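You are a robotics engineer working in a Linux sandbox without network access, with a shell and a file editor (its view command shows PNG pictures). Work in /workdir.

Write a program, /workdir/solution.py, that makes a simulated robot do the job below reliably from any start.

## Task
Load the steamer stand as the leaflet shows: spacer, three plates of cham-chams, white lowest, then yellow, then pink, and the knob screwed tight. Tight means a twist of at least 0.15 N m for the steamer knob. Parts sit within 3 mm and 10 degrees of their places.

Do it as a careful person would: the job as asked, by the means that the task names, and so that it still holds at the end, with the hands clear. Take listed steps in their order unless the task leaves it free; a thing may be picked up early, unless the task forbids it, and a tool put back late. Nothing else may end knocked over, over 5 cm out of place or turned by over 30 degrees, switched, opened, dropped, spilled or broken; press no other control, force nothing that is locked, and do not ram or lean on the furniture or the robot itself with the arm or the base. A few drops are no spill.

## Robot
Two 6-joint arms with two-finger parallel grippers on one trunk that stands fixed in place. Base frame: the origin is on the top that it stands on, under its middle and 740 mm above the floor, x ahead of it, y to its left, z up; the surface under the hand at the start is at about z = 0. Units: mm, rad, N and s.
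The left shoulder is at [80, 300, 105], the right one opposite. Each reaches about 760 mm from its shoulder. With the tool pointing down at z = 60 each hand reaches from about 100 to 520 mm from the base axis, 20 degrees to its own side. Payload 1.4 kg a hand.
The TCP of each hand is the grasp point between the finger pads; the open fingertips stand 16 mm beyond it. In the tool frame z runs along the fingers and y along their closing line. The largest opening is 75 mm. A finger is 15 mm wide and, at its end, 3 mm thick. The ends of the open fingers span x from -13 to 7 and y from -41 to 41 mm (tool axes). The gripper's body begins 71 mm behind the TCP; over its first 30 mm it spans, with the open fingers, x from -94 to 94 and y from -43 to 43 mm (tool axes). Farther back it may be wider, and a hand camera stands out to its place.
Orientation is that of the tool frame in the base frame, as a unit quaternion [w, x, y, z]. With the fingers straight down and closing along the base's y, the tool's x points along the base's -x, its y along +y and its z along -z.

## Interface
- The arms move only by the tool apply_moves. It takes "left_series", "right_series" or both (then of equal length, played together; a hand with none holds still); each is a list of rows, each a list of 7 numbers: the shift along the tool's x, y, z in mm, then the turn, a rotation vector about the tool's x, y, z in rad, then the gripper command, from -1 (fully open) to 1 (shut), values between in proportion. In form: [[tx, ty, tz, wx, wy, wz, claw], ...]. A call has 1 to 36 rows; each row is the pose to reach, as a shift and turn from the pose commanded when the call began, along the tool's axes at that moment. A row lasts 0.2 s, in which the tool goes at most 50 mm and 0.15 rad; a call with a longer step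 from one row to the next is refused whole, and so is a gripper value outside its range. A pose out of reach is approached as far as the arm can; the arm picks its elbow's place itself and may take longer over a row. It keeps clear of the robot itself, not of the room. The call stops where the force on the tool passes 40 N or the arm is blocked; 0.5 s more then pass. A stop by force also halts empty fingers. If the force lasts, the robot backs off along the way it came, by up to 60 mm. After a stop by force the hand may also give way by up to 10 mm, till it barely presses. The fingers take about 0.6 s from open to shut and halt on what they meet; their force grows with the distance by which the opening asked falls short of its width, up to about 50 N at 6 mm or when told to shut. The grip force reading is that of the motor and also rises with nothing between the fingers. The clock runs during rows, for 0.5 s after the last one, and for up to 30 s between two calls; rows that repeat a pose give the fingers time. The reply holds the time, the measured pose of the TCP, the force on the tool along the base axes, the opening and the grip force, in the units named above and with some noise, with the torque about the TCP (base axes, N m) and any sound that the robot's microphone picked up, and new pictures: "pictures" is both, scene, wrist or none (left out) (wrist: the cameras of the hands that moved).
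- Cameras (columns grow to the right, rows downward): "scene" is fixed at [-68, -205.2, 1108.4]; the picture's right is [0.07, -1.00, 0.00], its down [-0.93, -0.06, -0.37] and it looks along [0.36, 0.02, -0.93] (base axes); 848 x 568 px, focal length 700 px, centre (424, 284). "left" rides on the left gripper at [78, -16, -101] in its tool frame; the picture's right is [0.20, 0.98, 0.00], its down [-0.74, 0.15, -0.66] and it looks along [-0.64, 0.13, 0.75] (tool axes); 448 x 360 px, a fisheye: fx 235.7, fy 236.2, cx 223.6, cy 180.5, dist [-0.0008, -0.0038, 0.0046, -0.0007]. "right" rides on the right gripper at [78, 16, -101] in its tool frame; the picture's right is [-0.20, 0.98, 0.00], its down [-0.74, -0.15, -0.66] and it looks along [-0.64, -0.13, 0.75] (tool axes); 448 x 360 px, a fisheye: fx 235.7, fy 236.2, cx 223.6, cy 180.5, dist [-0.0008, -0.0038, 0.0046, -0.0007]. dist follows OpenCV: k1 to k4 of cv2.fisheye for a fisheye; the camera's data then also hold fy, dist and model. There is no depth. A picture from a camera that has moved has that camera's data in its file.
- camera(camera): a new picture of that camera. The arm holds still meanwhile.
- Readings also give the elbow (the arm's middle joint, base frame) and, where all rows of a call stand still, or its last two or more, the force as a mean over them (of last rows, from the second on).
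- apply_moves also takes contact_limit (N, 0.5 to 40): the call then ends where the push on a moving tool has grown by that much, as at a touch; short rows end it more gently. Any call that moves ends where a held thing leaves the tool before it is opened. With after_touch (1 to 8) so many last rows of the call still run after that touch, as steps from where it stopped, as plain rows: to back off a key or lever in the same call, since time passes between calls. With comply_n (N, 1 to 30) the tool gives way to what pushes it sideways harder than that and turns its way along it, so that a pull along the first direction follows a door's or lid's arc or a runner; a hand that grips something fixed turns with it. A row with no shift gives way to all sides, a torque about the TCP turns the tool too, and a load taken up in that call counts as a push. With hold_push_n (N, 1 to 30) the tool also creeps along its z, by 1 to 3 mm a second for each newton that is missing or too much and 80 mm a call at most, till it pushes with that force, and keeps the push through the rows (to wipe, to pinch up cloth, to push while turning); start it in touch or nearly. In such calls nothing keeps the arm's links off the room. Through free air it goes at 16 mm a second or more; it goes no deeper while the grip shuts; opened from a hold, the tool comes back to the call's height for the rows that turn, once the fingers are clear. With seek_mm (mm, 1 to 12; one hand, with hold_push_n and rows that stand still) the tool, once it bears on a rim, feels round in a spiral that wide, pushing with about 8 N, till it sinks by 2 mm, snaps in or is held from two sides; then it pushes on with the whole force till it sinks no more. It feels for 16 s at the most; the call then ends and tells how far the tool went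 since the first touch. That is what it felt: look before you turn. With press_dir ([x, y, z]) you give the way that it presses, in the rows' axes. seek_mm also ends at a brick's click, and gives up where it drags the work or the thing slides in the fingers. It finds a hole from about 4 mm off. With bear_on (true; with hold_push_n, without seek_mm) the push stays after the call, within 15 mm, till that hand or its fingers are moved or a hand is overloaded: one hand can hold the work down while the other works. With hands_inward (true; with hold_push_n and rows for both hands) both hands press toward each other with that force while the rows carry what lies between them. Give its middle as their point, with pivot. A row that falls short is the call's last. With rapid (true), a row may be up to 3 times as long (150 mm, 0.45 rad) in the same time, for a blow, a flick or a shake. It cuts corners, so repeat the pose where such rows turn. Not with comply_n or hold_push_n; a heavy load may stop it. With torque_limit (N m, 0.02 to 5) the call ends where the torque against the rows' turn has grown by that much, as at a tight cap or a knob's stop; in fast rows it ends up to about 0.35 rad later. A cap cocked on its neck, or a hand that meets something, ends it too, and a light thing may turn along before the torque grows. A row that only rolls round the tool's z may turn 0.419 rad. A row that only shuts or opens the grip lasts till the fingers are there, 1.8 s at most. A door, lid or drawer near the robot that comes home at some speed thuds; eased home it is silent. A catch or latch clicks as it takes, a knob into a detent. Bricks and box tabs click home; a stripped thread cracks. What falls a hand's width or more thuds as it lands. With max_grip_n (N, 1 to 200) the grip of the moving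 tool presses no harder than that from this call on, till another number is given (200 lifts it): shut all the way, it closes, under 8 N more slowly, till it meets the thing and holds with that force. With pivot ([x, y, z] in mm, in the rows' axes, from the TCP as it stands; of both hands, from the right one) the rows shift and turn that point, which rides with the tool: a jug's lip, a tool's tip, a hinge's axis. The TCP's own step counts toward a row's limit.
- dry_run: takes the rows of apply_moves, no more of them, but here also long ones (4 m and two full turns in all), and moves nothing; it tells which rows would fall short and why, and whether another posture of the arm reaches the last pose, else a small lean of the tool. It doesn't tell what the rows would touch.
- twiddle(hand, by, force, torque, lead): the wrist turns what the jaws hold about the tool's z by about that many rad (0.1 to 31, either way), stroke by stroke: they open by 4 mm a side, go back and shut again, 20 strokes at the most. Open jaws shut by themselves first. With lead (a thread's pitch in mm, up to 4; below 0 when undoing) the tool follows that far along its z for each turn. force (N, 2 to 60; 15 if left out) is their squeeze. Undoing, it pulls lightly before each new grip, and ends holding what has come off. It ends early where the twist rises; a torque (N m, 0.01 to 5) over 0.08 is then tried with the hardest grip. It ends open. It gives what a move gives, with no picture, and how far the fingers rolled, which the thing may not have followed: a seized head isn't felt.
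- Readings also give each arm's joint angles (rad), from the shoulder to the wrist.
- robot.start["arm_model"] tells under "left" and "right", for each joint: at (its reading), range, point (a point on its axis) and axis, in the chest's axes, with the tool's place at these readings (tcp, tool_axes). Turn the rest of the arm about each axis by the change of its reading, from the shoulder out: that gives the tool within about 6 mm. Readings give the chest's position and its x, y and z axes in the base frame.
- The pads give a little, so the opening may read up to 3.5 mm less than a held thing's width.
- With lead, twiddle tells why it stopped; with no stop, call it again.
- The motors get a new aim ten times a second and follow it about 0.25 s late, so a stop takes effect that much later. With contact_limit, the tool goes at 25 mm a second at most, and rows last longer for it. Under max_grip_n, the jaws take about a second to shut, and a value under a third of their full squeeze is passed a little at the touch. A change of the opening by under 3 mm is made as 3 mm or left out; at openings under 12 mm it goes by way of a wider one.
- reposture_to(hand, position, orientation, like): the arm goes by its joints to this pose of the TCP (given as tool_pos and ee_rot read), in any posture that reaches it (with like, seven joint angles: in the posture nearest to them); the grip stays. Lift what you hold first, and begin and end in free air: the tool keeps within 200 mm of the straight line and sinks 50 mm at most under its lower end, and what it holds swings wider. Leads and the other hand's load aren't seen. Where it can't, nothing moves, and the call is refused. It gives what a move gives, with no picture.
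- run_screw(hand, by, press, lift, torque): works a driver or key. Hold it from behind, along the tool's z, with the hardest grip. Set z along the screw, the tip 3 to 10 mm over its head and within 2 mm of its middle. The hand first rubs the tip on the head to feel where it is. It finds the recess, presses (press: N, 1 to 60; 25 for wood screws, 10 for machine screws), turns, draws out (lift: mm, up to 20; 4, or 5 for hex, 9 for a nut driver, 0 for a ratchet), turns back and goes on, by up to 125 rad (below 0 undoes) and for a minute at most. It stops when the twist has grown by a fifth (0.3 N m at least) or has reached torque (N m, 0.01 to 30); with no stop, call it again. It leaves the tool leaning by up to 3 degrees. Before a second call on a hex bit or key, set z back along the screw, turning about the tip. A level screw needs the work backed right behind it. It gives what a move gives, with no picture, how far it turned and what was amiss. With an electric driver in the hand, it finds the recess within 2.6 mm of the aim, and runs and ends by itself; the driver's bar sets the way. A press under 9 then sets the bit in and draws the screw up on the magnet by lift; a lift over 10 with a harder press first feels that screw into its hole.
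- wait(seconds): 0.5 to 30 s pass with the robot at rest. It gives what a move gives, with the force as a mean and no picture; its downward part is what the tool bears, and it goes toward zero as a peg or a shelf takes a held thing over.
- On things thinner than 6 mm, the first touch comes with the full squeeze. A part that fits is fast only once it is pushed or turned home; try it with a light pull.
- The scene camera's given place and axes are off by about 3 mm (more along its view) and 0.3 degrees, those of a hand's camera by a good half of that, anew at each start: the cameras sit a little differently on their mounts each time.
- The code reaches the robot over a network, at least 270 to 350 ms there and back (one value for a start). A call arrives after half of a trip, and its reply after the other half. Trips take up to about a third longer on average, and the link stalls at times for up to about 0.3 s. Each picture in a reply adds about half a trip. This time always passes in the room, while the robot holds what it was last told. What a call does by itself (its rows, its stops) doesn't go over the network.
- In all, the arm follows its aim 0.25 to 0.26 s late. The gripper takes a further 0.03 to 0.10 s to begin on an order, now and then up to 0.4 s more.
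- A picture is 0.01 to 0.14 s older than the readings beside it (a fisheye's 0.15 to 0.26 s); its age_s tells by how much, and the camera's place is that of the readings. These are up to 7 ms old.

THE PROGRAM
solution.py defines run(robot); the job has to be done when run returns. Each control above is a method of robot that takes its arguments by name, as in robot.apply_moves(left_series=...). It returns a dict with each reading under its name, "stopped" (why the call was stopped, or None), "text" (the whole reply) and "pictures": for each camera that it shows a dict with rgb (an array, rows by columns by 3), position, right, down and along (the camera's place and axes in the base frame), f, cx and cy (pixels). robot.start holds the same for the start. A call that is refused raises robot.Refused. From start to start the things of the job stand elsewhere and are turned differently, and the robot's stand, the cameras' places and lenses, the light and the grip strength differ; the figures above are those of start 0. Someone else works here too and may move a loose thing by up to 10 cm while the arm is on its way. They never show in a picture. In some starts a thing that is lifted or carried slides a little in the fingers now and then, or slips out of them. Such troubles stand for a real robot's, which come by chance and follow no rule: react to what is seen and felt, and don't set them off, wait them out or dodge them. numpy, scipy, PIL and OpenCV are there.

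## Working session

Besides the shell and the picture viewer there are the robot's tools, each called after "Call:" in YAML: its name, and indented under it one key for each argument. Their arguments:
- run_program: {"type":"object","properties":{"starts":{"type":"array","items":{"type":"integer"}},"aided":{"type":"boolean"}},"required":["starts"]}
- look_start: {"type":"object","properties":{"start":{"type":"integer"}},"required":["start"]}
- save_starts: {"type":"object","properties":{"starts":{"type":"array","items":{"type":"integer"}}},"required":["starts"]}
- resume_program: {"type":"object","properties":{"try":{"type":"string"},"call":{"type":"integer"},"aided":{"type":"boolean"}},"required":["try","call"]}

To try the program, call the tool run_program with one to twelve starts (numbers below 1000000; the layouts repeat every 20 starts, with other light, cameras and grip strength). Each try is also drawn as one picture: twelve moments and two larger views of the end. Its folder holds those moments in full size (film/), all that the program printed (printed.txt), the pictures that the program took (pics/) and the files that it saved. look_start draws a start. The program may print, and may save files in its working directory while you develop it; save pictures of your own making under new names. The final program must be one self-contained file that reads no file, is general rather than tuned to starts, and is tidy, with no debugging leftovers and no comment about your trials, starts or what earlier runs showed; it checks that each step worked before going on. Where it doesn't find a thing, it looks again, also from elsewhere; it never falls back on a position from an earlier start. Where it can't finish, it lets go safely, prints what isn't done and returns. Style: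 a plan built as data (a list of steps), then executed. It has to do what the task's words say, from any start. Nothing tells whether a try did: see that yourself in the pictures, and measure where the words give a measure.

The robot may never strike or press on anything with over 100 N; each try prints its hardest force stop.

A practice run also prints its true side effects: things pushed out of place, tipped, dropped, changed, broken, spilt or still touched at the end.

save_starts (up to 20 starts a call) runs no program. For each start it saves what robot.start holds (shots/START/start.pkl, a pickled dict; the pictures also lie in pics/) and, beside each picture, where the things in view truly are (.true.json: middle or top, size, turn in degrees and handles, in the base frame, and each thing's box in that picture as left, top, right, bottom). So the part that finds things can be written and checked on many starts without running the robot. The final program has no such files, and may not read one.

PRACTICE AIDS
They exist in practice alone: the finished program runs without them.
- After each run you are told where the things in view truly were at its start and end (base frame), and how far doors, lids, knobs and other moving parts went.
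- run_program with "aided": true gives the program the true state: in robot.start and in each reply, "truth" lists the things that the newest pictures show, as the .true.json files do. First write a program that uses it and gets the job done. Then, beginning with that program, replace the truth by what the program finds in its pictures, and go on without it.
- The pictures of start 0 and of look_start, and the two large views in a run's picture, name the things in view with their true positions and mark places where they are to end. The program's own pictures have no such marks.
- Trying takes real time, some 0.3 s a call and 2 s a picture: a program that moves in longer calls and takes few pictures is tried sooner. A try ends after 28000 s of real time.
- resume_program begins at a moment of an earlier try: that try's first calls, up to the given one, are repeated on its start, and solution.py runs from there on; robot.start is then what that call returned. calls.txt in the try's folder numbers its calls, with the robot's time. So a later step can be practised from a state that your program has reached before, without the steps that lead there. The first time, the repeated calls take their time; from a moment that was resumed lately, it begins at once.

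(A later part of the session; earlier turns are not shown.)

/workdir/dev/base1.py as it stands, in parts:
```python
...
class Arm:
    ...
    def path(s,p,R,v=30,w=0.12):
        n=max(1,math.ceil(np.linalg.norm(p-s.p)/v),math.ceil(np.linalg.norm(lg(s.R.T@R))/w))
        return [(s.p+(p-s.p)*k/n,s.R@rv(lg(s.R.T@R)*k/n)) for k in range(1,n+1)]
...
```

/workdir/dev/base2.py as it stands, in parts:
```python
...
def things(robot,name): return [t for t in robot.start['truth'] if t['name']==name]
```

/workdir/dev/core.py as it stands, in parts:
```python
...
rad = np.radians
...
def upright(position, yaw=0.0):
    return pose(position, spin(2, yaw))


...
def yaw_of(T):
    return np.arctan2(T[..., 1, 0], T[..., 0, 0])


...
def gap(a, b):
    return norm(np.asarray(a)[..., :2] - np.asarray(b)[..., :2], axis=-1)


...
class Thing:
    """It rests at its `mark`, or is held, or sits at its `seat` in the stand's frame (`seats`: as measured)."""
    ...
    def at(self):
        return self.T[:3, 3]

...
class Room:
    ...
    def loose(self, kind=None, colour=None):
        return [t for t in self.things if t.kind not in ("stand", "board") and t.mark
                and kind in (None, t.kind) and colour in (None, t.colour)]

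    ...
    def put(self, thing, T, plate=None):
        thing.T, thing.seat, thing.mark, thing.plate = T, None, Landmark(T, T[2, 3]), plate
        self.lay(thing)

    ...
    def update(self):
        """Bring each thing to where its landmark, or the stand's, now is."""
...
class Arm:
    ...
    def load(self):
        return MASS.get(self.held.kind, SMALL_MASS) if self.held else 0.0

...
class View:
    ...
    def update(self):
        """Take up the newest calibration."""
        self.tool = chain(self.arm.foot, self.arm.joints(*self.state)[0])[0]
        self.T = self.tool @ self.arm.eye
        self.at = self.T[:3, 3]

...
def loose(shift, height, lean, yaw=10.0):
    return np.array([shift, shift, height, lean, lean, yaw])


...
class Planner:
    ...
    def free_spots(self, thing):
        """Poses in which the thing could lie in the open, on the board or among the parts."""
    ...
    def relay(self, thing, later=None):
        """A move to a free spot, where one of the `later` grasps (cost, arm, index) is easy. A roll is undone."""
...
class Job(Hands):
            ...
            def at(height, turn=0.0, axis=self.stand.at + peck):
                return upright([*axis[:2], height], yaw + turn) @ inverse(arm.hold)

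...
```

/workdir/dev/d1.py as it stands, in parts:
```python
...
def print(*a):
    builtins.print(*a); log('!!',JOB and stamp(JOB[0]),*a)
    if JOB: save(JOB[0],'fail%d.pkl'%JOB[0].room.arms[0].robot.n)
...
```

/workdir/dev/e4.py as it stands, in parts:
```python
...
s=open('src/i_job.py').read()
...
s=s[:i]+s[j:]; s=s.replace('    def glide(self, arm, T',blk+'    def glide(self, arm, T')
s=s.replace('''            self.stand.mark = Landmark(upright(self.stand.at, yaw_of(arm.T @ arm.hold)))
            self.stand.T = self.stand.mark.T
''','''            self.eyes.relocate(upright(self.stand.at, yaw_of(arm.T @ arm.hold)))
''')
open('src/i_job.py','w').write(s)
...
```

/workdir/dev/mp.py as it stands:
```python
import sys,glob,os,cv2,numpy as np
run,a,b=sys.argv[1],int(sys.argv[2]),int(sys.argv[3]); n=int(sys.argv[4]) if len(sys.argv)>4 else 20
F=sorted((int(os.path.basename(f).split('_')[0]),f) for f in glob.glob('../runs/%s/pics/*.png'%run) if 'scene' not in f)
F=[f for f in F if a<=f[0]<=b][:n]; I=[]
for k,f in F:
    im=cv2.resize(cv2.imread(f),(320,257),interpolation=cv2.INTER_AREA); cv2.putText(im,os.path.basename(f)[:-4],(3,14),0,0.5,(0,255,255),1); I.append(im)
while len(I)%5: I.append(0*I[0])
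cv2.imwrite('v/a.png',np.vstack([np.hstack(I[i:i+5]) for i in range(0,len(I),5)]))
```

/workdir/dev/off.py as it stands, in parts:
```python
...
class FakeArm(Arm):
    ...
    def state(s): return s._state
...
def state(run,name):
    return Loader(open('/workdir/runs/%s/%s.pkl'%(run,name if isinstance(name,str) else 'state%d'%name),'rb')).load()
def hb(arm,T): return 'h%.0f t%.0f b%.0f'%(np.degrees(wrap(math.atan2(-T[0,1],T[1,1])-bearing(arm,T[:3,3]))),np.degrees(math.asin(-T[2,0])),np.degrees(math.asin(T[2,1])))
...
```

View /workdir/dev/v/a.png

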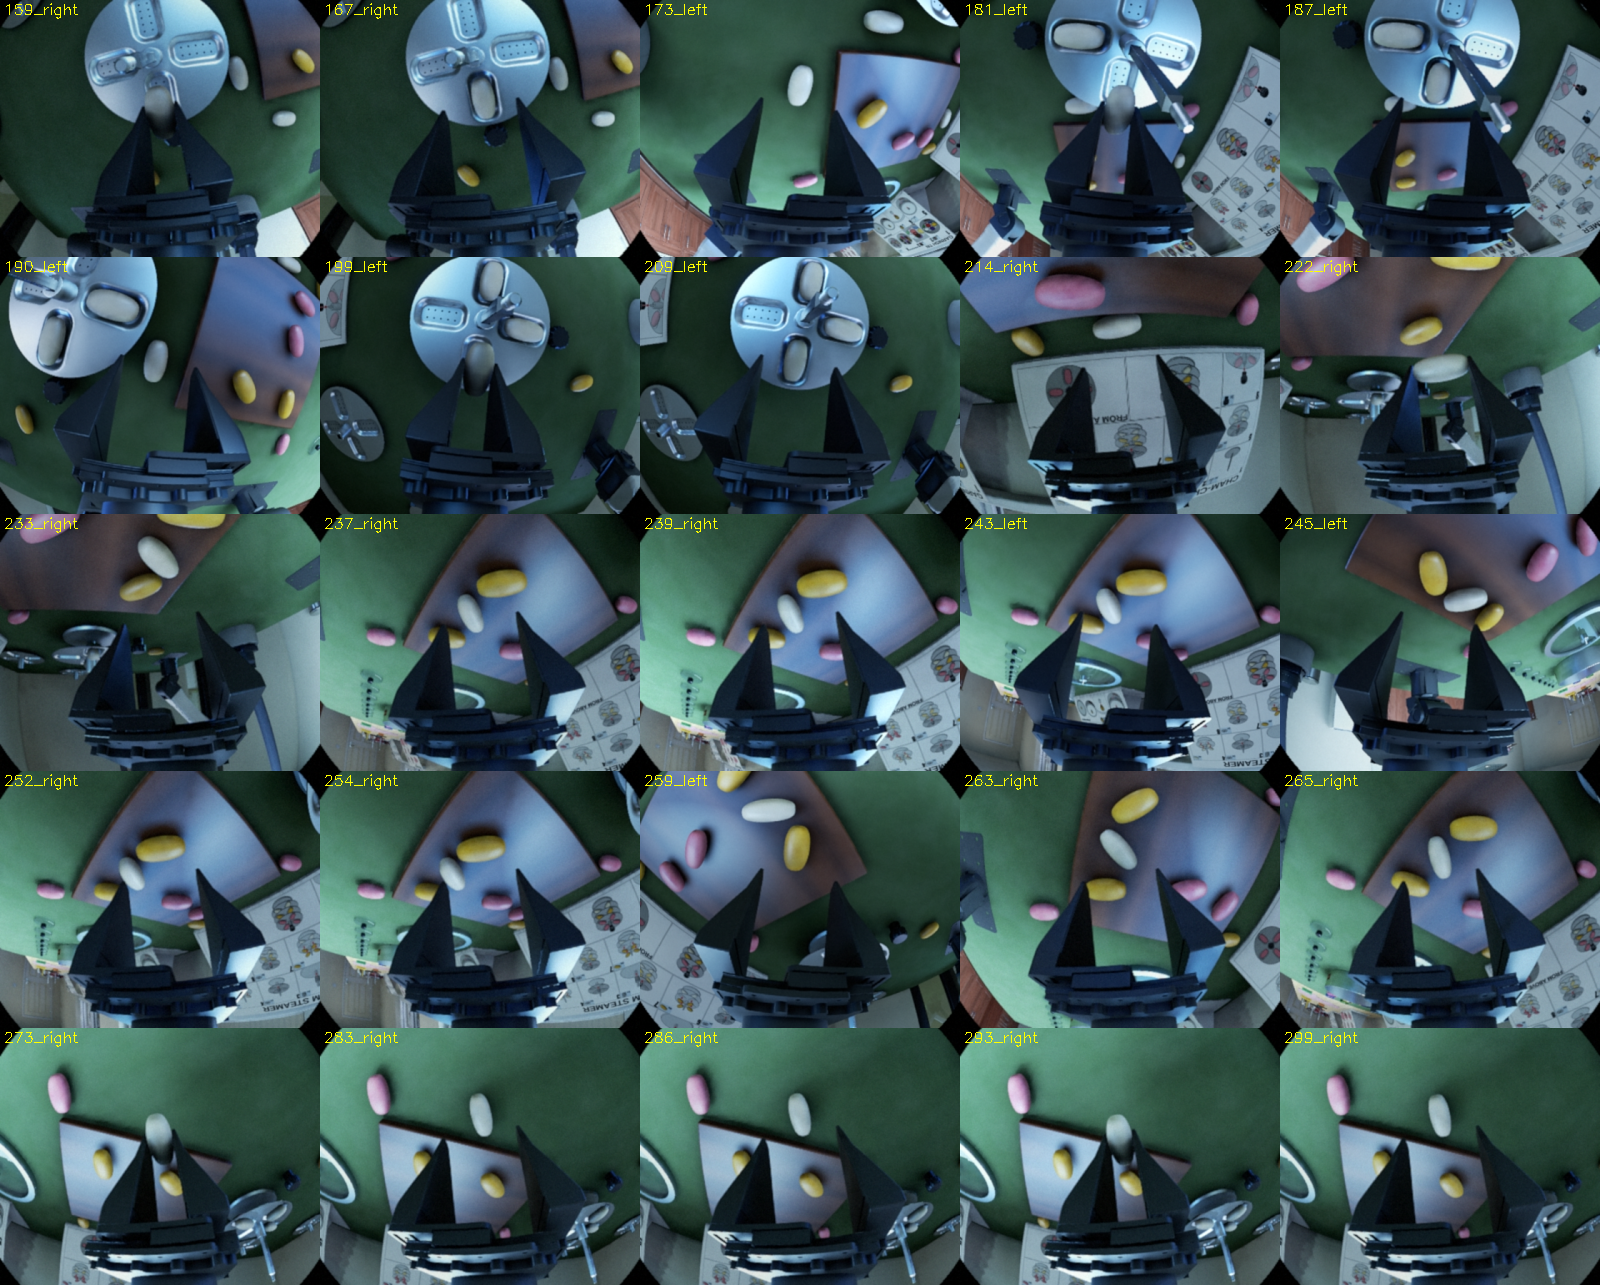

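```bash
cd /workdir/dev; cat src/c_arm.py src/d_view.py; cat off.py
```

```text
# ---------------------------------------------------------------- an arm

# How an arm differs from its readings: joint zeros, shift and tilt of its foot, shift and turn of its
# camera, and the flex per N m of the four joints that bear weight. What is usual, and how far it strays.
ZERO, FOOT_SHIFT, FOOT_TILT, EYE_SHIFT, EYE_TURN, FLEX = (
    slice(a, b) for a, b in ((0, 6), (6, 9), (9, 11), (11, 14), (14, 17), (17, 21)))
USUAL = np.r_[np.zeros(6), 0, 0, -2, rad([0, -0.9]), np.zeros(6), rad([0.065, 0.1, 0.3, 0.5])]
STRAY = np.r_[rad([0.7, 0.7, 0.9, 3, 2, 4]), 15, 10, 6, rad([0.3, 0.4]), 1.5, 1.5, 1.5, rad([0.15] * 3),
              rad([0.02, 0.06, 0.12, 0.2])]
SWING_PLAY, WRIST_PLAY, DEAD_BAND = rad(0.125), rad(0.07), rad(0.45)
MASS, SMALL_MASS = {"plate": 0.1, "stand": 0.3}, 0.02
WIDEST, TRAVEL_FLOOR, TRAVEL_GAP = 75.0, 36.0, 10.0
FOLDED = rad([0, -38, -5, 78, 0, 0])
JOINT_REACH = np.array([400, 350, 300, 200, 170, 110.0])
STIFFNESS = np.array([80, 80, 80, 10, 10, 10.0])
FRICTION, FRICTION_PER_TORQUE, LEAD_GAIN = rad([0.28, 0.12, 0.08, 0.14, 0.16, 0.16]), rad(0.025), 2.5


def camera_of(picture):
    u, _, vt = np.linalg.svd(np.array([picture["right"], picture["down"], picture["along"]], float).T)
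    return pose(picture["position"], u @ vt)


def eased(count):
    """Shares of a way that start and end gently."""
    t = np.arange(1, count + 1) / count
    return t - 0.12 * np.sin(2 * math.pi * t)


class Arm:
    """Moves one arm. Poses and joint angles are the true ones, as far as the calibration knows them."""

    def __init__(self, robot, side, room):
        self.robot, self.side, self.room = robot, side, room
        self.errors = USUAL.copy()
        self.held, self.hold = None, None
        self.width, self.squeeze = WIDEST, 200
        self.rng = np.random.default_rng(0)
        self.note(robot.start)
        self.aim, self.swing = self.read, self.motors[0]
        self.first_motors, self.parked, self.barred = self.motors, False, []
        self.told_eye = inverse(self.read) @ camera_of(robot.start["pictures"][side])

    # -- from readings to the truth and back

    def note(self, reply):
        w, x, y, z = reply[f"{self.side}_ee_rot"]
        self.reply, self.opening = reply, reply[f"{self.side}_opening"]
        self.read = pose(reply[f"{self.side}_tool_pos"], Rotation.from_quat([x, y, z, w]).as_matrix())
        self.motors = joints_for(pose(FOOT[self.side]), self.read)

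    @property
    def foot(self):
        return pose(FOOT[self.side] + self.errors[FOOT_SHIFT], rot([*self.errors[FOOT_TILT], 0]))

    @property
    def eye(self):
        return nudged(self.told_eye, np.r_[self.errors[EYE_SHIFT], self.errors[EYE_TURN]])

    @property
    def load(self):
        return MASS.get(self.held.kind, SMALL_MASS) if self.held else 0.0

    @property
    def state(self):
        return self.motors, np.clip(self.swing - self.motors[0], -SWING_PLAY, SWING_PLAY), self.load

    def give(self, q, load):
        """By how much the links lie beyond the motors' readings, and the torques that cause it."""
        torques = gravity_torques(q, load)
        give = np.zeros_like(q) + self.errors[ZERO]
        give[..., 1:5] += self.errors[FLEX] * torques[..., 1:5]
        give[..., 3:5] += WRIST_PLAY * np.tanh(torques[..., 3:5] / 0.05)
        return give, torques

    def joints(self, motors, slack, load):
        give, torques = self.give(motors + self.errors[ZERO], load)
        return motors + give + np.multiply.outer(slack, np.eye(6)[0]), torques

    @property
    def q(self):
        return self.joints(*self.state)[0]

    @property
    def T(self):
        return chain(self.foot, self.q)[0]

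    def reach(self, T):
        return joints_for(self.foot, T)

    def leeway(self, q):
        """How far the joints are from their limits; negative where they can't get there."""
        zero = self.errors[ZERO]
        least = np.minimum(q - LOWEST - np.maximum(zero, 0), HIGHEST + np.minimum(zero + 0.02, zero) - q)
        return np.nan_to_num(np.minimum(least, HIGHEST + 0.03 - q).min(-1), nan=-1.0)

    # -- keeping clear

    def clearance(self, q, opening=None, skip=(), floor=0.0, cargo=None):
        """The least gap to the room, -99 where out of reach. Gaps to what the robot forbids itself count less."""
        q, opening = np.atleast_2d(q), opening or self.width or self.opening
        free, valid = np.full(len(q), -99.0), self.leeway(q) > 0
        if not valid.any():
            return free
        spheres = hand_spheres(self.side, opening)
        if cargo:
            shape = cargo[0].spheres()
            spheres = np.vstack([spheres, np.c_[carry(cargo[1], shape[:, :3]), shape[:, 3]]])
        points, radii, _ = arm_spheres(self.foot, q[valid], spheres)
        own = self.own_clearance(q[valid], spheres)
        free[valid] = np.minimum(self.room.clearance(points, radii, (*skip, self.held), floor),
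                                 np.where(own > 1, 2 + own / 4, own - 1))
        return free

    def own_clearance(self, q, spheres):
        """How far the arm is from where the robot, going by its readings, stops to keep clear of itself."""
        other = next(side for side in FOOT if side != self.side)
        points, radii, places = arm_spheres(pose(FOOT[self.side]), q - self.errors[ZERO], spheres)
        hand, sizes, large = points[:, :len(spheres)], spheres[:, 3] - 12 * (spheres[:, 0] > 25), radii > 12
        gaps = [from_segment(hand, places[:, 1:2], places[:, 2:3]) - sizes - 45, from_foot(hand, self.side) - sizes - 5,
                from_foot(points, other) - radii - 35]
        gaps += [norm(points[:, large] - centre, axis=-1) - radii[large] - size - 20
                 for centre, size in zip(*arm_spheres(pose(FOOT[other]), FOLDED, hand_spheres(other, WIDEST))[:2]) if size > 16]
        gaps += [norm((q[:, None] - refused) * JOINT_REACH, axis=-1) - 30 for refused in self.barred]
        return np.hstack(gaps).min(1)

    def travel_clearance(self, q):
        return self.clearance(q, floor=TRAVEL_FLOOR, cargo=self.held and (self.held, self.hold))

    def route(self, goal):
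        """Joint angles to pass through on a clear way to the goal (a lazy road map)."""
        start = self.q
        start = np.where(self.leeway(start) > 0, start, self.inside(start))
        ends = self.travel_clearance(np.array([start, goal]))
        for count in (0, 120, 400):
            share = np.clip(self.rng.uniform(-0.8, 1.8, (count, 1)) + self.rng.normal(0, 0.25, (count, 6)), 0, 1)
            lift = self.rng.random((count, 1)) * (self.rng.random((count, 6)) * [1, -0.9, -0.9, 1, 0, 0]
                                                  - [0.5, 0, -0.2, 0.5, 0, 0])
            nodes = self.inside(start + share * (goal - start) + lift * (1 + count / 400))
            nodes = np.vstack([start, goal, nodes[self.travel_clearance(nodes) > TRAVEL_GAP + 3]])
            lengths = norm((nodes[:, None] - nodes) * JOINT_REACH, axis=-1) + 30
            passed = set()
            for _ in range(300):
                before = dijkstra(lengths, indices=1, return_predecessors=True)[1]
                if before[0] < 0:
                    break
                way = [0]
                while way[-1] != 1:
                    way.append(before[way[-1]])
                for a, b in zip(way, way[1:]):
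                    if (a, b) not in passed:
                        t = np.linspace(0, 1, 2 + int(lengths[a, b] / 12))
                        q = nodes[a] + t[:, None] * (nodes[b] - nodes[a])
                        from_ends = norm((q[:, None] - nodes[:2]) * JOINT_REACH, axis=-1)
                        needed = np.minimum((ends - 1.5 + 0.1 * from_ends).min(1), TRAVEL_GAP)
                        if (self.travel_clearance(q) < needed).any():
                            lengths[a, b] = lengths[b, a] = 0
                            break
                        passed.add((a, b))
                else:
                    return nodes[way]
        raise Setback(f"no clear way for the {self.side} arm")

    def inside(self, q):
        zero = self.errors[ZERO]
        return np.clip(q, LOWEST + np.maximum(zero, 0) + 0.005, HIGHEST + np.minimum(zero, 0.03) - 0.005)

    # -- moving

    def send(self, path, push=0.0, **options):
        """Play true joint angles, a row each, pushing down with `push` N. Tells whether they were played out.
        The command leads each joint by what friction and play take up."""
        path = np.array(path)
        give, torques = self.give(path, self.load)
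        bands = FRICTION + FRICTION_PER_TORQUE * np.abs(torques)
        lead, leads = -self.state[1] * np.eye(6)[0], []
        for step, band in zip(np.diff(path, axis=0, prepend=self.q[None]), bands):
            lead = np.clip(lead + LEAD_GAIN * step, -band, band)
            leads.append(lead)
        tools, places, axes = chain(self.foot, path)
        flex = levers(tools[:, :3, 3], places, axes) * (np.reshape(push, (-1, 1)) - 9.81 * self.load) / STIFFNESS
        return self.send_aims(chain(pose(FOOT[self.side]), path - give + leads + flex)[0], **options)

    def send_aims(self, aims, **options):
        steps, last, self.parked = [], self.aim, False
        for aim in aims:
            step = difference(aim, last)
            count = 1 + int(max(norm(step[:3]) / 48, norm(step[3:]) / 0.145))
            steps += [nudged(last, step * (k + 1) / count) for k in range(count)]
            last = aim
        for first in range(0, len(steps), 36):
            part = np.array(steps[first:first + 36])
            claw = np.full(len(part), max(1 - 2 * self.width / WIDEST, -1))
            rows = np.c_[difference(inverse(self.aim) @ part, np.eye(4)), claw].tolist()
            reply = self.robot.apply_moves(**{f"{self.side}_series": rows}, max_grip_n=self.squeeze, **options)
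            self.note(reply)
            self.aim = part[-1]
            if reply["stopped"] or "out of reach" in reply["text"]:
                self.take_stock()
                self.barred += [self.q] * (not reply["stopped"])
                return False
            for swing in joints_for(pose(FOOT[self.side]), part)[:, 0]:
                self.swing = np.clip(self.swing, swing - SWING_PLAY - DEAD_BAND, swing + SWING_PLAY + DEAD_BAND)
            self.swing = self.motors[0] + self.state[1]
        return True

    def take_stock(self):
        """Make the commanded pose, from which all rows count, exactly the one where the hand is read."""
        self.aim, side = self.read, self.side
        with contextlib.suppress(self.robot.Refused):
            self.note(self.robot.reposture_to(hand=side, position=self.reply[f"{side}_tool_pos"],
                                              orientation=self.reply[f"{side}_ee_rot"]))
        self.swing = self.motors[0] + self.state[1]

    def travel(self, T):
        self.travel_to(self.reach(T))

    def travel_to(self, goal):
        """Go to these joint angles; where the robot refuses one way, by another."""
        for _ in range(4):
            if self.leeway(goal) < 0 or any(norm((goal - q) * JOINT_REACH) < 30 for q in self.barred):
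                raise Setback(f"a pose is out of the {self.side} arm's reach")
            way, path, refusals = self.route(goal), [], len(self.barred)
            for a, b in zip(way, way[1:]):
                tools = chain(self.foot, a + np.linspace(0, 1, 9)[:, None] * (b - a))[0]
                steps = norm(difference(tools[1:], tools[:-1]).reshape(-1, 2, 3), axis=2) / (27, 0.082)
                path += list(a + eased(2 + int(8 * steps.max()))[:, None] * (b - a))
            if self.send(path):
                return
            if len(self.barred) == refusals:
                break
        raise Setback(f"the {self.side} arm was held up on its way")

    def park(self):
        if not self.parked:
            self.travel_to(FOLDED)
            self.take_stock()
            self.parked = True

    def line(self, start, end, step):
        change = difference(end, start)
        count = 1 + int(max(norm(change[:3]), norm(change[3:]) * 150) / step)
        return self.reach(nudged(start, change * eased(count)[:, None]))

    def slide(self, T, step=8.0, start=None, **options):
        """Go straight to T, by about `step` mm a row."""
        path = self.line(self.T if start is None else start, T, step)
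        if np.isnan(path).any():
            raise Setback(f"a straight move is out of the {self.side} arm's reach")
        return self.send(path, **options)

    def settle(self, T, within, tries):
        """Nudge the hand until it is truly at T. Returns the shift that is left."""
        goal = aim = self.reach(T)
        for attempt in range(tries + 1):
            miss = difference(T, self.T)
            if attempt == tries or np.isnan(goal).any() or norm(miss * [1, 1, 0.6, 30, 30, 20]) < within:
                return miss[:3]
            aim = aim + 0.15 * (goal - self.q)
            self.send([aim])

    def grip(self, width, squeeze=None, rows=2):
        """Set the opening (mm); with 0 the fingers shut on what is there with `squeeze` N."""
        self.width, self.squeeze = width, squeeze or self.squeeze
        self.send_aims([self.aim] * rows)
        return self.opening

    def look(self):
        self.send_aims([self.aim], pictures="wrist")
        picture = self.reply["pictures"][self.side]
        axes = camera_of(picture)[:3, :3] @ self.told_eye[:3, :3].T
        self.motors = joints_for(pose(FOOT[self.side]), pose(self.read[:3, 3], axes))
        if self.held:
            self.held.T = self.T @ self.hold
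        return View(picture, self)


# ---------------------------------------------------------------- calibration

Sighting = namedtuple("Sighting", "arm state mark seen weight height period")


class Calibration:
    """Fits both arms' errors and the landmarks' places to all sightings so far."""

    def __init__(self, arms):
        self.arms, self.sightings = arms, []

    def add(self, view, mark, T, spread, height, period):
        """`view` showed something at T, with that covariance, which sits `height` above the landmark."""
        spread = spread + np.diag(np.r_[0.3, 0.3, 0.3, rad([0.15, 0.15, 0.15])]**2)
        weight = np.linalg.cholesky(np.linalg.inv(spread)).T
        self.sightings.append(Sighting(view.arm, view.state, mark, inverse(view.T) @ T, weight, height, period))

    @staticmethod
    def slopes(arm, states, seen=None):
        """Where poses in the arm's camera (else its tool) lie, and how that changes with each error."""
        q, torques = arm.joints(*map(np.array, zip(*states)))
        tool, places, axes = chain(arm.foot, q)
        T = tool if seen is None else tool @ arm.eye @ seen

        def turning(about, points):
            moved = np.cross(about, T[:, None, :3, 3] - points)
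            return np.swapaxes(np.concatenate(np.broadcast_arrays(moved, about), -1), 1, 2)

        J = np.zeros((len(q), 6, len(USUAL)))
        J[..., ZERO] = turning(axes, places)
< truncated lines 310-348 >
...column[arm]] -= J.T @ miss
                if sightings := [sighting for sighting in self.sightings if sighting.arm is arm]:
                    miss, J = self.misses(arm, sightings, tolerance)
                    columns = np.array([np.r_[column[arm], column[sighting.mark]] for sighting in sightings])
                    np.add.at(normal, (columns[:, :, None], columns[:, None]), np.swapaxes(J, 1, 2) @ J)
                    np.add.at(pull, columns, -(J * miss).sum(1))
            step = np.linalg.solve(normal, pull)
            for arm in self.arms:
                arm.errors += step[column[arm]]
            for mark in marks:
                mark.place += step[column[mark]]


# ---------------------------------------------------------------- pictures

FINGER = np.array([(8, -1, 17), (-8, -1, 17), (8, 4, 17), (9, 7, -5), (9, 30, -50), (9, 0, -55),
                   (-90, 1, -48), (-90, 30, -48)], float)


def blur(image, sigma):
    return cv2.GaussianBlur(image, (0, 0), sigma)


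class View:
    """A picture from a hand's camera, and where it was taken from."""

    def __init__(self, picture, arm):
        self.lens, self.arm, self.state = picture, arm, arm.state
        self.rgb = picture["rgb"].astype("float32")
        self.soft = blur(self.rgb, 0.6)
        self.logs = np.log(self.soft + 10)
        smooth = np.log(blur(self.rgb, 1.0) + 6)
        self.green = smooth[..., 1] - np.maximum(smooth[..., 0], (smooth[..., 0] + smooth[..., 2]) / 2)
        self.tints = np.dstack([self.logs[..., 1], 2 * self.green])
        self.warm = np.where(self.soft[..., 0] < 248, self.logs @ np.float32([3, -1, -2]), -1.2)
        bright = np.log(self.rgb.mean(2) + 8)
        self.specks = blur(bright, 1.8) - blur(bright, 0.8)
        self.rough = np.hypot(*np.gradient(blur(bright, 0.8)))
        self.seen = {}
        self.update()
        self.free = self.past_the_robot(arm.opening)
        greens = self.green[(self.free > 0) & (self.green > 0.22)]
        self.table = np.clip((self.green - 0.42 * (np.median(greens) if greens.size else 0.4)) / 0.1 + 0.5, 0, 1)

    def update(self):
        """Take up the newest calibration."""
        self.tool = chain(self.arm.foot, self.arm.joints(*self.state)[0])[0]
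        self.T = self.tool @ self.arm.eye
        self.at = self.T[:3, 3]

    def place(self, thing):
        """Where this picture showed the thing; None if it didn't."""
        return self.T @ self.seen[thing] if thing in self.seen else None

    def past_the_robot(self, opening):
        """A mask of the pixels in which no part of the robot stands."""
        rows, columns = np.indices(self.green.shape)
        free = (np.hypot(columns - self.lens["cx"], rows - self.lens["cy"]) < 245).astype("uint8")
        parts = [(FINGER + (0, opening / 2, 0)) * (1, sign, 1) for sign in (1, -1)]
        parts.append(grid((-90, 9), (-opening / 2 - 32, opening / 2 + 32), (-46, -140)))
        share = np.linspace(0, 1, 8)[:, None, None, None]
        for part in parts:
            self.hide(free, carry(self.tool, (part[:, None] * share + part * (1 - share)).reshape(-1, 3)))
        for foot in (*FOOT.values(), np.zeros(3)):
            self.hide(free, turned((42, 0), (42, 70), (42, 140)) + foot * (1, 1, 0))
        return cv2.erode(free, np.ones((5, 5), "uint8"), borderValue=0)

    def hide(self, mask, points):
        ahead = unit(points - self.at) @ self.T[:3, 2] > 0.1
        if ahead.sum() > 2:
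            cv2.fillConvexPoly(mask, cv2.convexHull(np.round(self.project(points[ahead])).astype("int32")), 0)

    def without(self, things, before=None):
        """The same view with the things masked out, or only those parts that may hide the point `before`."""
        view = copy.copy(self)
        view.free = self.free.copy()
        for part in (part for thing in things for part in thing.parts()):
            middle = part.mean(0)
            if before is None or part[:, 2].min() > before[2] or (
                    part[:, 2].max() > before[2] and gap(middle, self.at) < gap(before, self.at)):
                self.hide(view.free, part + 1.5 * unit(part - middle))
        return view

    def unmasked(self):
        view = copy.copy(self)
        view.free = np.ones_like(self.free)
        return view

    def bend(self, angle):
        k, square = self.lens["dist"], angle**2
        return 1 + square * (k[0] + square * (k[1] + square * (k[2] + square * k[3])))

    def project(self, points):
        X, lens = (points - self.at) @ self.T[:3, :3], self.lens
        out = np.hypot(X[..., 0], X[..., 1]) + 1e-9
        angle = np.minimum(np.arctan2(out, X[..., 2]), 1.5)
        return (lens["cx"], lens["cy"]) + X[..., :2] * (angle * self.bend(angle) / out)[..., None] * (lens["f"], lens["fy"])

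    def rays(self, uv):
        lens = self.lens
        offset = (uv - (lens["cx"], lens["cy"])) / (lens["f"], lens["fy"])
        angle = norm(offset, axis=-1, keepdims=True)
        angle = angle / self.bend(angle)
        return np.concatenate([unit(offset) * np.sin(angle), np.cos(angle)], -1) @ self.T[:3, :3].T

    def on_level(self, uv, height):
        rays = self.rays(uv)
        return self.at + rays * (height - self.at[2]) / np.minimum(rays[..., 2:], -1e-3)

    def pick(self, image, uv, order=1):
        if image.ndim == 3:
            return np.stack([self.pick(image[..., k], uv, order) for k in range(image.shape[2])], -1)
        return ndimage.map_coordinates(image, [uv[..., 1], uv[..., 0]], order=order, mode="nearest")

    def shows(self, uv):
        return self.pick(self.free, uv, 0) > 0

    def overhead(self, points, steepest=25):
        """The pixels of points on the table, and which of them show from at least that many degrees above."""
        uv = self.project(points)
        return uv, self.shows(uv) & (unit(self.at - points)[..., 2] > math.sin(rad(steepest)))

    def across(self, points, along, outward):
        """The pixels of points on a contour, and its normals in the picture."""
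        uv = self.project(points)
        normal = unit((self.project(points + 0.1 * along) - uv)[:, ::-1] * (1, -1))
        return uv, normal * np.sign(((self.project(points + 0.1 * outward) - uv) * normal).sum(1))[:, None]

    def edges(self, image, uv, normal, width, sign):
        """The steepest rise (sign 1), fall (-1) or change of colour (0) within `width` px along each normal."""
        steps = np.arange(-width - 1, width + 1.1, 0.5)
        profile = self.pick(image, uv[:, None] + normal[:, None] * steps[:, None])
        slope = profile[:, 3:-1] - profile[:, 1:-3]
        slope = sign * slope if sign else (slope * unit(profile[:, -1:] - profile[:, :1])).sum(2)
        best, row = slope[:, 1:-1].argmax(1) + 1, np.arange(len(uv))
        a, b, c = (slope[row, best + k] for k in (-1, 0, 1))
        found = uv + normal * (steps[best + 2] + 0.25 * np.clip((a - c) / np.minimum(a - 2 * b + c, -1e-9), -2, 2))[:, None]
        return found, b * ((b >= a) & (b >= c) & self.shows(found))

    def spots(self, uv, width):
        """The darkest speck within `width` px of each pixel."""
        steps = np.arange(-width, width + 0.01, 0.125)
        around = grid(steps, steps)
        depth = self.pick(self.specks, uv[:, None] + around, 3)
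        best = around[depth.argmax(1)]
        return uv + best, depth.max(1) * (np.abs(best).max(1) < width - 0.1) * self.shows(uv)


class Fit:
    """A pose fitted to features, each a point of the thing that should lie on a line in the picture."""

    def __init__(self, T, features, view, widths, guess, stray, swell=0.3, noise=0.5):
        """features(view, T, width) gives named groups of (points, normals, pixels, 1 on an outline else 0).
        The fit starts at T. `stray` is how far the guess may be off, `swell` how far outlines may (px)."""
        firmness, swell = np.diag(np.r_[stray, swell]**-2.0), 0.0
        for width in widths:
            groups = features(view, T, width)
            X, normal, uv = (np.concatenate([group[k] for group in groups.values()]) for k in range(3))
            names = np.concatenate([[name] * len(group[0]) for name, group in groups.items()])
            outer = np.concatenate([[group[3]] * len(group[0]) for group in groups.values()])
            for _ in range(4):
                near = nudged(T, np.eye(7, 6, -1) * 1e-4)
                misses = ((view.project(carry(near, X)) - uv) * normal).sum(-1)
                miss, J = misses[0] + swell * outer, np.c_[(misses[1:] - misses[0]).T * 1e4, outer]
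                weight = 1 / (1 + (miss / max(0.5, width / 4))**2) / noise**2
                spread = np.linalg.inv(J.T @ (weight[:, None] * J) + firmness)
                step = -spread @ (J.T @ (weight * miss) + firmness @ np.r_[off_guess(T, guess), swell])
                T, swell = nudged(T, step[:6]), swell + step[6]
        self.T, self.at, self.spread, self.plain = T, T[:3, 3], spread[:6, :6], False
        self.score = np.exp(-2 * miss**2).sum() - swell**2 * firmness[6, 6]
        self.met = {name: int((np.abs(miss[np.flatnonzero(names.astype(str) == name)]) < 0.8).sum()) for name in groups}

    def turn_within(self, angle):
        self.spread[5, 5] = angle**2
        return self


def off_guess(T, guess):
    """The shift and lean of T from the guess; its turn about its own axis is left to the features."""
    return np.r_[T[:3, 3] - guess[:3, 3], np.cross(guess[:3, 2], T[:3, 2])]


def fourfold(points):
    return np.vstack([points @ spin(2, k * QUARTER).T for k in range(4)])


def level_edge(view, T, shape, image, width, sign, least, outline=0):
    """Features on an edge that runs level in the thing's own frame."""
    X, outward = shape
    uv, normal = view.across(carry(T, X), np.cross(UP, outward) @ T[:3, :3].T, outward @ T[:3, :3].T)
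    found, strength = view.edges(image, uv, normal, width, sign)
    keep = strength > least
    return X[keep], normal[keep], found[keep], outline


def silhouette(view, T, cloud, count, image, width, least):
    """Features on the outline of a convex cloud."""
    X, uv, normal = outline(view, T, cloud, count)
    found, strength = view.edges(image, uv, normal, width, 0)
    keep = strength > least
    return X[keep], normal[keep], found[keep], 1


def loose(shift, height, lean, yaw=10.0):
    return np.array([shift, shift, height, lean, lean, yaw])


def outline(view, T, cloud, count):
    """Points on the silhouette of a convex cloud: in its own frame, as pixels, and the normals there."""
    uv = view.project(carry(T, cloud))
    ring = cv2.convexHull(uv.astype("float32"), returnPoints=False)[:, 0]
    ring = np.r_[ring, ring[0]]
    sides = np.diff(uv[ring], axis=0)
    run = np.r_[0, np.cumsum(norm(sides, axis=1))]
    at = (np.arange(count) + 0.5) * run[-1] / count
    X = np.column_stack([np.interp(at, run, values) for values in cloud[ring].T])
    return X, view.project(carry(T, X)), unit(sides[np.searchsorted(run, at) - 1, ::-1] * (1, -1))
# offline helpers: rebuild views from a views.pkl
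exec(open('/workdir/dev/core.py').read()); exec(open('/workdir/dev/dbg.py').read())
class FakeArm(Arm):
    def __init__(s,r,errors=None):
        s.side=r['side']; s.errors=(r['errors'] if errors is None else errors).copy(); s.told_eye=r['told_eye']; s.opening=r['opening']; s._state=r['state']; s.held=None; s.first_motors=r.get('first')
    @property
    def state(s): return s._state
def records(run): return pickle.load(open('/workdir/runs/%s/views.pkl'%run,'rb'))
def load(run,final=True,only=None):
    V=records(run); E={r['side']:r['errors'] for r in V}; out=[]
    for i,r in enumerate(V):
        if only is not None and i not in only: out.append(None); continue
        v=View(r['pic'],FakeArm(r,E[r['side']] if final else None)); v.rec=r; v.tag=r['tag']; out.append(v)
    return out
def replay(run):
    V=records(run); room=Room(); A={}
    for r in V:
        if r['side'] not in A: A[r['side']]=FakeArm(r,USUAL)
    room.arms=list(A.values()); eyes=Eyes(room)
    def views():
        for r in V:
            a=A[r['side']]; a._state=r['state']; a.opening=r['opening']; v=View(r['pic'],a); v.rec=r; v.tag=r['tag']; yield v
    return room,eyes,views()
def all_truth(V):
    T={}
    for r in V:
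        for t in r['truth'] or []: T[(t['name'],tuple(t['centre']))]=t
    return list(T.values())
def crop(v,uv,h=32,k=6,g=.8,marks=(),label=''):
    x,y=np.round(uv).astype(int); im=cv2.copyMakeBorder(v.lens['rgb'],h+200,h+200,h+200,h+200,0)[y+200:y+200+2*h,x+200:x+200+2*h]
    im=cv2.resize((255*(im/255.)**g).astype('uint8'),None,fx=k,fy=k,interpolation=cv2.INTER_CUBIC)[...,::-1].copy()
    for P,c in marks:
        for p in P: cv2.circle(im,tuple(np.round((p-(x-h,y-h)+.5)*k*8).astype(int)),10,c,-1,cv2.LINE_AA,3)
    im=im[::-1,::-1].copy(); cv2.putText(im,label,(3,14),0,.45,(0,255,255),1); return im
def sheet(ims,cols,name='a'):
    ims=[cv2.resize(i,ims[0].shape[1::-1]) for i in ims]
    while len(ims)%cols: ims.append(0*ims[0])
    cv2.imwrite('/workdir/dev/v/%s.png'%name,np.vstack([np.hstack(ims[i:i+cols]) for i in range(0,len(ims),cols)]))
import sys
def compare(room,AT):
    out=[]
    for t in room.things:
        if t.kind=='board': out.append('board %s %.0f'%(t.at[:2].round(),np.degrees(yaw_of(t.T)))); continue
        m=[x for x in AT if (x['name'] in KIND or 'cham' in x['name']) and from_truth(x).kind==t.kind and from_truth(x).colour==t.colour and gap(x['centre'],t.at)<25]
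        if not m: out.append('%s@%s?'%(t,t.at[:2].round())); continue
        x=from_truth(m[0]); d=t.at-x.at; tilt=m[0].get('tilt',0); dy=np.degrees(wrap(yaw_of(t.T)-yaw_of(x.T),math.pi if t.kind=='sweet' else QUARTER))*(t.kind not in('knob','stand'))
        if norm(d)>2.5 or abs(dy)>4 or t.kind=='sweet' and (tilt%180 or t.askew or t.roll or not t.roll_is_sure):
            out.append('%s d%s y%.0f'%(t,d.round(),dy)+(' tilt%d %s'%(tilt,'askew' if t.askew else (t.votes-t.votes.max()).round()) if t.kind=='sweet' else ''))
    return out
def load_room(run):
    d=pickle.load(open('/workdir/runs/%s/room.pkl'%run,'rb')); room=Room(); room.heights,room.to_cards,room.left_wall=d['heights'],d['to_cards'],d['wall']
    for k,c,T,v in d['things']:
        t=Thing(k,T,c); t.votes=v; room.things.append(t)
    for t in room.things:
        if t.kind!='board': room.put(t,t.T)
    return room,d
def state(run,name):
    return Loader(open('/workdir/runs/%s/%s.pkl'%(run,name if isinstance(name,str) else 'state%d'%name),'rb')).load()
def hb(arm,T): return 'h%.0f t%.0f b%.0f'%(np.degrees(wrap(math.atan2(-T[0,1],T[1,1])-bearing(arm,T[:3,3]))),np.degrees(math.asin(-T[2,0])),np.degrees(math.asin(T[2,1])))
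def upgrade(job):
    job.eyes.anywhere=getattr(job.eyes,'anywhere',True)
    for t in job.room.things: t.plate=getattr(t,'plate',None); t.hues=getattr(t,'hues',[])
    for a in job.room.arms: a.barred=[]
    return job
def upgrade(job):
    job.eyes.gone=getattr(job.eyes,'gone',[])
    for a in job.room.arms: a.barred=getattr(a,'barred',[])
    return job
```

```bash
cd /workdir/dev; cat > t113.py <<'E'
import json,glob,cv2,numpy as np,os
for f in sorted(glob.glob('../runs/048_start102/pics/*_[lr]*.json'),key=lambda f:int(os.path.basename(f).split('_')[0])):
    k=int(os.path.basename(f).split('_')[0])
    if k>240: break
    j=json.load(open(f)); im=cv2.imread(f[:-5]+'.png').astype(float)
    if k==0: continue
    R=np.array([j['right'],j['down'],j['along']]).T; p=np.array(j['position'])
    m=((im[...,2]>1.8*im[...,0]+10)&(im[...,1]>1.6*im[...,0]+10)&(im[...,2]>0.9*im[...,1])).astype('uint8'); n,l,s,c=cv2.connectedComponentsWithStats(m); out=[]
    for i in range(1,n):
        if s[i,4]>120:
            d=(c[i]-(j['cx'],j['cy']))/j['f']; th=np.hypot(*d); r=R@np.r_[d/th*np.sin(th),np.cos(th)]; X=p+r*(24-p[2])/r[2]
            if np.hypot(X[0]-320,X[1]+110)<90: out.append(X[:2].round())
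    print(k,*out)
E
python3 t113.py
```

```text
10
13
15
19
21 [ 349. -103.]
26 [359. -83.]
32 [344. -66.]
35 [342. -66.]
38
40
43
46
49
52
58
61
63 [371. -99.]
66
71
75 [ 293. -126.]
84 [ 294. -128.]
87 [ 295. -124.]
89
92
103
106
108
111 [ 293. -124.]
113
123
126
144
146
149 [ 278. -120.]
159 [ 295. -120.]
167 [ 295. -122.]
173 [ 284. -150.]
181
187 [ 293. -170.]
190 [ 285. -159.]
199
209
214
222 [ 291. -143.]
233 [ 290. -141.]
237 [ 286. -128.]
239 [ 287. -129.]
```

```bash
cd /workdir/dev; cat > t114.py <<'E'
exec(open('off.py').read())
import time
job=state('049_start102',5); room=job.room; P=job.planner
t=Thing('sweet',None,'white'); t.votes=np.array([0,0,0,50.]); room.things.append(t)
y=[x for x in room.loose('sweet','yellow') if gap(x.at,(346,-82,0))<20][0]; room.put(y,upright((295,-136,22),rad(48)))
rng=np.random.default_rng(0); S=P.free_spots(Thing('sweet',None)) if 0 else None
room.put(t,upright((208,-181,12),rad(-165))); S=P.free_spots(t)
for k,T in enumerate([t.T]+list(S[rng.choice(len(S),24)])):
    room.put(t,T); room.update(); t0=time.time(); m=P.relay(t)
    print(T[:3,3].round(),round(np.degrees(yaw_of(T))),m and (m.arm.side,m.width,round(m.cost,1),hb(m.arm,t.T@m.grasp),hb(m.arm,m.goal@m.grasp),m.goal[:3,3].round(),'roll %.0f'%np.degrees(math.atan2(m.goal[2,1],m.goal[2,2]))),'%.1fs'%(time.time()-t0))
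E
python3 t114.py
```

```text
[ 208. -181.   12.] -165 ('right', 46, np.float64(4.8), 'h65 t-32 b0', 'h-71 t44 b0', array([ 208., -182.,   10.]), 'roll -76') 1.3s
[390. 286.  10.] 180 ('left', 46, np.float64(4.3), 'h92 t-32 b0', 'h-59 t44 b0', array([390., 286.,  10.]), 'roll -76') 0.6s
[312. 286.  10.] 180 ('left', 46, np.float64(4.3), 'h92 t-32 b0', 'h-28 t44 b0', array([312., 286.,  10.]), 'roll -76') 0.7s
[260. 260.  10.] -75 ('left', 24, np.float64(8.0), 'h-64 t-0 b0', 'h-94 t-0 b0', array([260., 260.,  10.]), 'roll 0') 0.6s
[182.  26.  10.] -165 ('left', 24, np.float64(8.0), 'h-99 t-0 b0', 'h-99 t-0 b0', array([182.,  26.,  10.]), 'roll 0') 1.0s
[ 208. -234.   10.] 0 ('right', 24, np.float64(8.5), 'h-24 t-0 b0', 'h36 t-0 b0', array([ 208., -234.,   10.]), 'roll 0') 0.5s
[130. -52.  10.] -75 ('left', 24, np.float64(8.0), 'h4 t-0 b0', 'h94 t-0 b0', array([130., -52.,  10.]), 'roll 0') 1.0s
[130.  52.  10.] -75 ('left', 24, np.float64(8.0), 'h-1 t-0 b0', 'h-31 t-0 b0', array([130.,  52.,  10.]), 'roll 0') 1.0s
[ 130. -130.   10.] -30 ('right', 24, np.float64(8.5), 'h-98 t-0 b0', 'h-113 t-0 b0', array([ 130., -130.,   10.]), 'roll 0') 1.2s
[156.  78.  10.] 180 ('left', 24, np.float64(8.0), 'h-113 t-0 b0', 'h67 t-0 b0', array([156.,  78.,  10.]), 'roll 0') 1.0s
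[ 390. -130.   22.] 45 ('right', 24, np.float64(8.5), 'h18 t-0 b0', 'h-57 t-0 b0', array([ 390., -130.,   22.]), 'roll 0') 1.1s
[312. 312.  10.] -15 ('left', 46, np.float64(4.3), 'h-107 t-32 b0', 'h-80 t44 b0', array([312., 312.,  10.]), 'roll -76') 0.6s
[416. 234.  10.] -75 ('left', 24, np.float64(8.0), 'h-64 t-0 b0', 'h-4 t-0 b0', array([416., 234.,  10.]), 'roll 0') 0.5s
[260. 234.  10.] -30 ('left', 46, np.float64(4.3), 'h-101 t-32 b0', 'h-59 t44 b0', array([260., 234.,  10.]), 'roll -76') 0.6s
[286. 364.  10.] -15 ('left', 46, np.float64(4.3), 'h-120 t-32 b0', 'h-78 t44 b0', array([286., 364.,  10.]), 'roll -76') 0.6s
[ 442. -104.   22.] -165 ('right', 24, np.float64(8.6), 'h-12 t8 b0', 'h-72 t8 b0', array([ 442., -104.,   22.]), 'roll 0') 1.2s
[338. 390.  10.] 120 ('left', 24, np.float64(8.0), 'h102 t-0 b0', 'h12 t-0 b0', array([338., 390.,  10.]), 'roll 0') 0.6s
[312. 260.  10.] -15 ('left', 24, np.float64(8.0), 'h-6 t-0 b0', 'h39 t-0 b0', array([312., 260.,  10.]), 'roll 0') 0.5s
[ 286. -364.   10.] -150 ('right', 24, np.float64(8.5), 'h46 t-0 b0', 'h-104 t-0 b0', array([ 286., -364.,   10.]), 'roll 0') 0.7s
[286. 234.  10.] 180 ('left', 46, np.float64(4.3), 'h105 t-32 b0', 'h-76 t44 b0', array([286., 234.,  10.]), 'roll -76') 0.8s
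[416. 312.  10.] 135 ('left', 24, np.float64(8.0), 'h-47 t-0 b0', 'h43 t-0 b0', array([416., 312.,  10.]), 'roll 0') 0.5s
[182.  52.  10.] 150 ('left', 24, np.float64(8.0), 'h34 t-0 b0', 'h-56 t-0 b0', array([182.,  52.,  10.]), 'roll 0') 1.1s
[ 390. -130.   22.] 150 ('left', 46, np.float64(4.3), 'h112 t-32 b0', 'h53 t44 b0', array([ 390., -130.,   22.]), 'roll -76') 1.3s
[312. 390.  10.] 165 ('left', 24, np.float64(8.0), 'h-35 t-0 b0', 'h100 t-0 b0', array([312., 390.,  10.]), 'roll 0') 0.5s
[ 130. -156.   10.] 105 ('right', 46, np.float64(5.1), 'h-48 t-32 b0', 'h-44 t44 b0', array([ 156., -156.,   10.]), 'roll -76') 0.6s
```

```bash
cd /workdir/dev; cat > t115.py <<'E'
exec(open('off.py').read())
job=state('049_start102',5); room=job.room; P=job.planner
t=Thing('sweet',None,'white'); room.things.append(t)
y=[x for x in room.loose('sweet','yellow') if gap(x.at,(346,-82,0))<20][0]; room.put(y,upright((295,-136,22),rad(48)))
print([(str(x),x.at.round()) for x in room.things])
for k in (1,2,3):
  for yaw in (15,-165,0,180,30,-150):
    t.votes=50.*(np.arange(4)==k); room.put(t,upright((208,-181,12),rad(yaw))); room.update(); m=P.relay(t)
    print(k,yaw,m and (m.arm.side,m.width,round(m.cost,1),hb(m.arm,t.T@m.grasp),hb(m.arm,m.goal@m.grasp),m.goal[:3,3].round(),'roll %.0f'%np.degrees(math.atan2(m.goal[2,1],m.goal[2,2]))))
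E
python3 t115.py;  python3 mp.py 048_start102 300 1000 25
```

```text
Traceback (most recent call last):
  File "/workdir/dev/t115.py", line 5, in <module>
    print([(str(x),x.at.round()) for x in room.things])
                   ^^^^
  File "<string>", line 276, in at
TypeError: 'NoneType' object is not subscriptable
```

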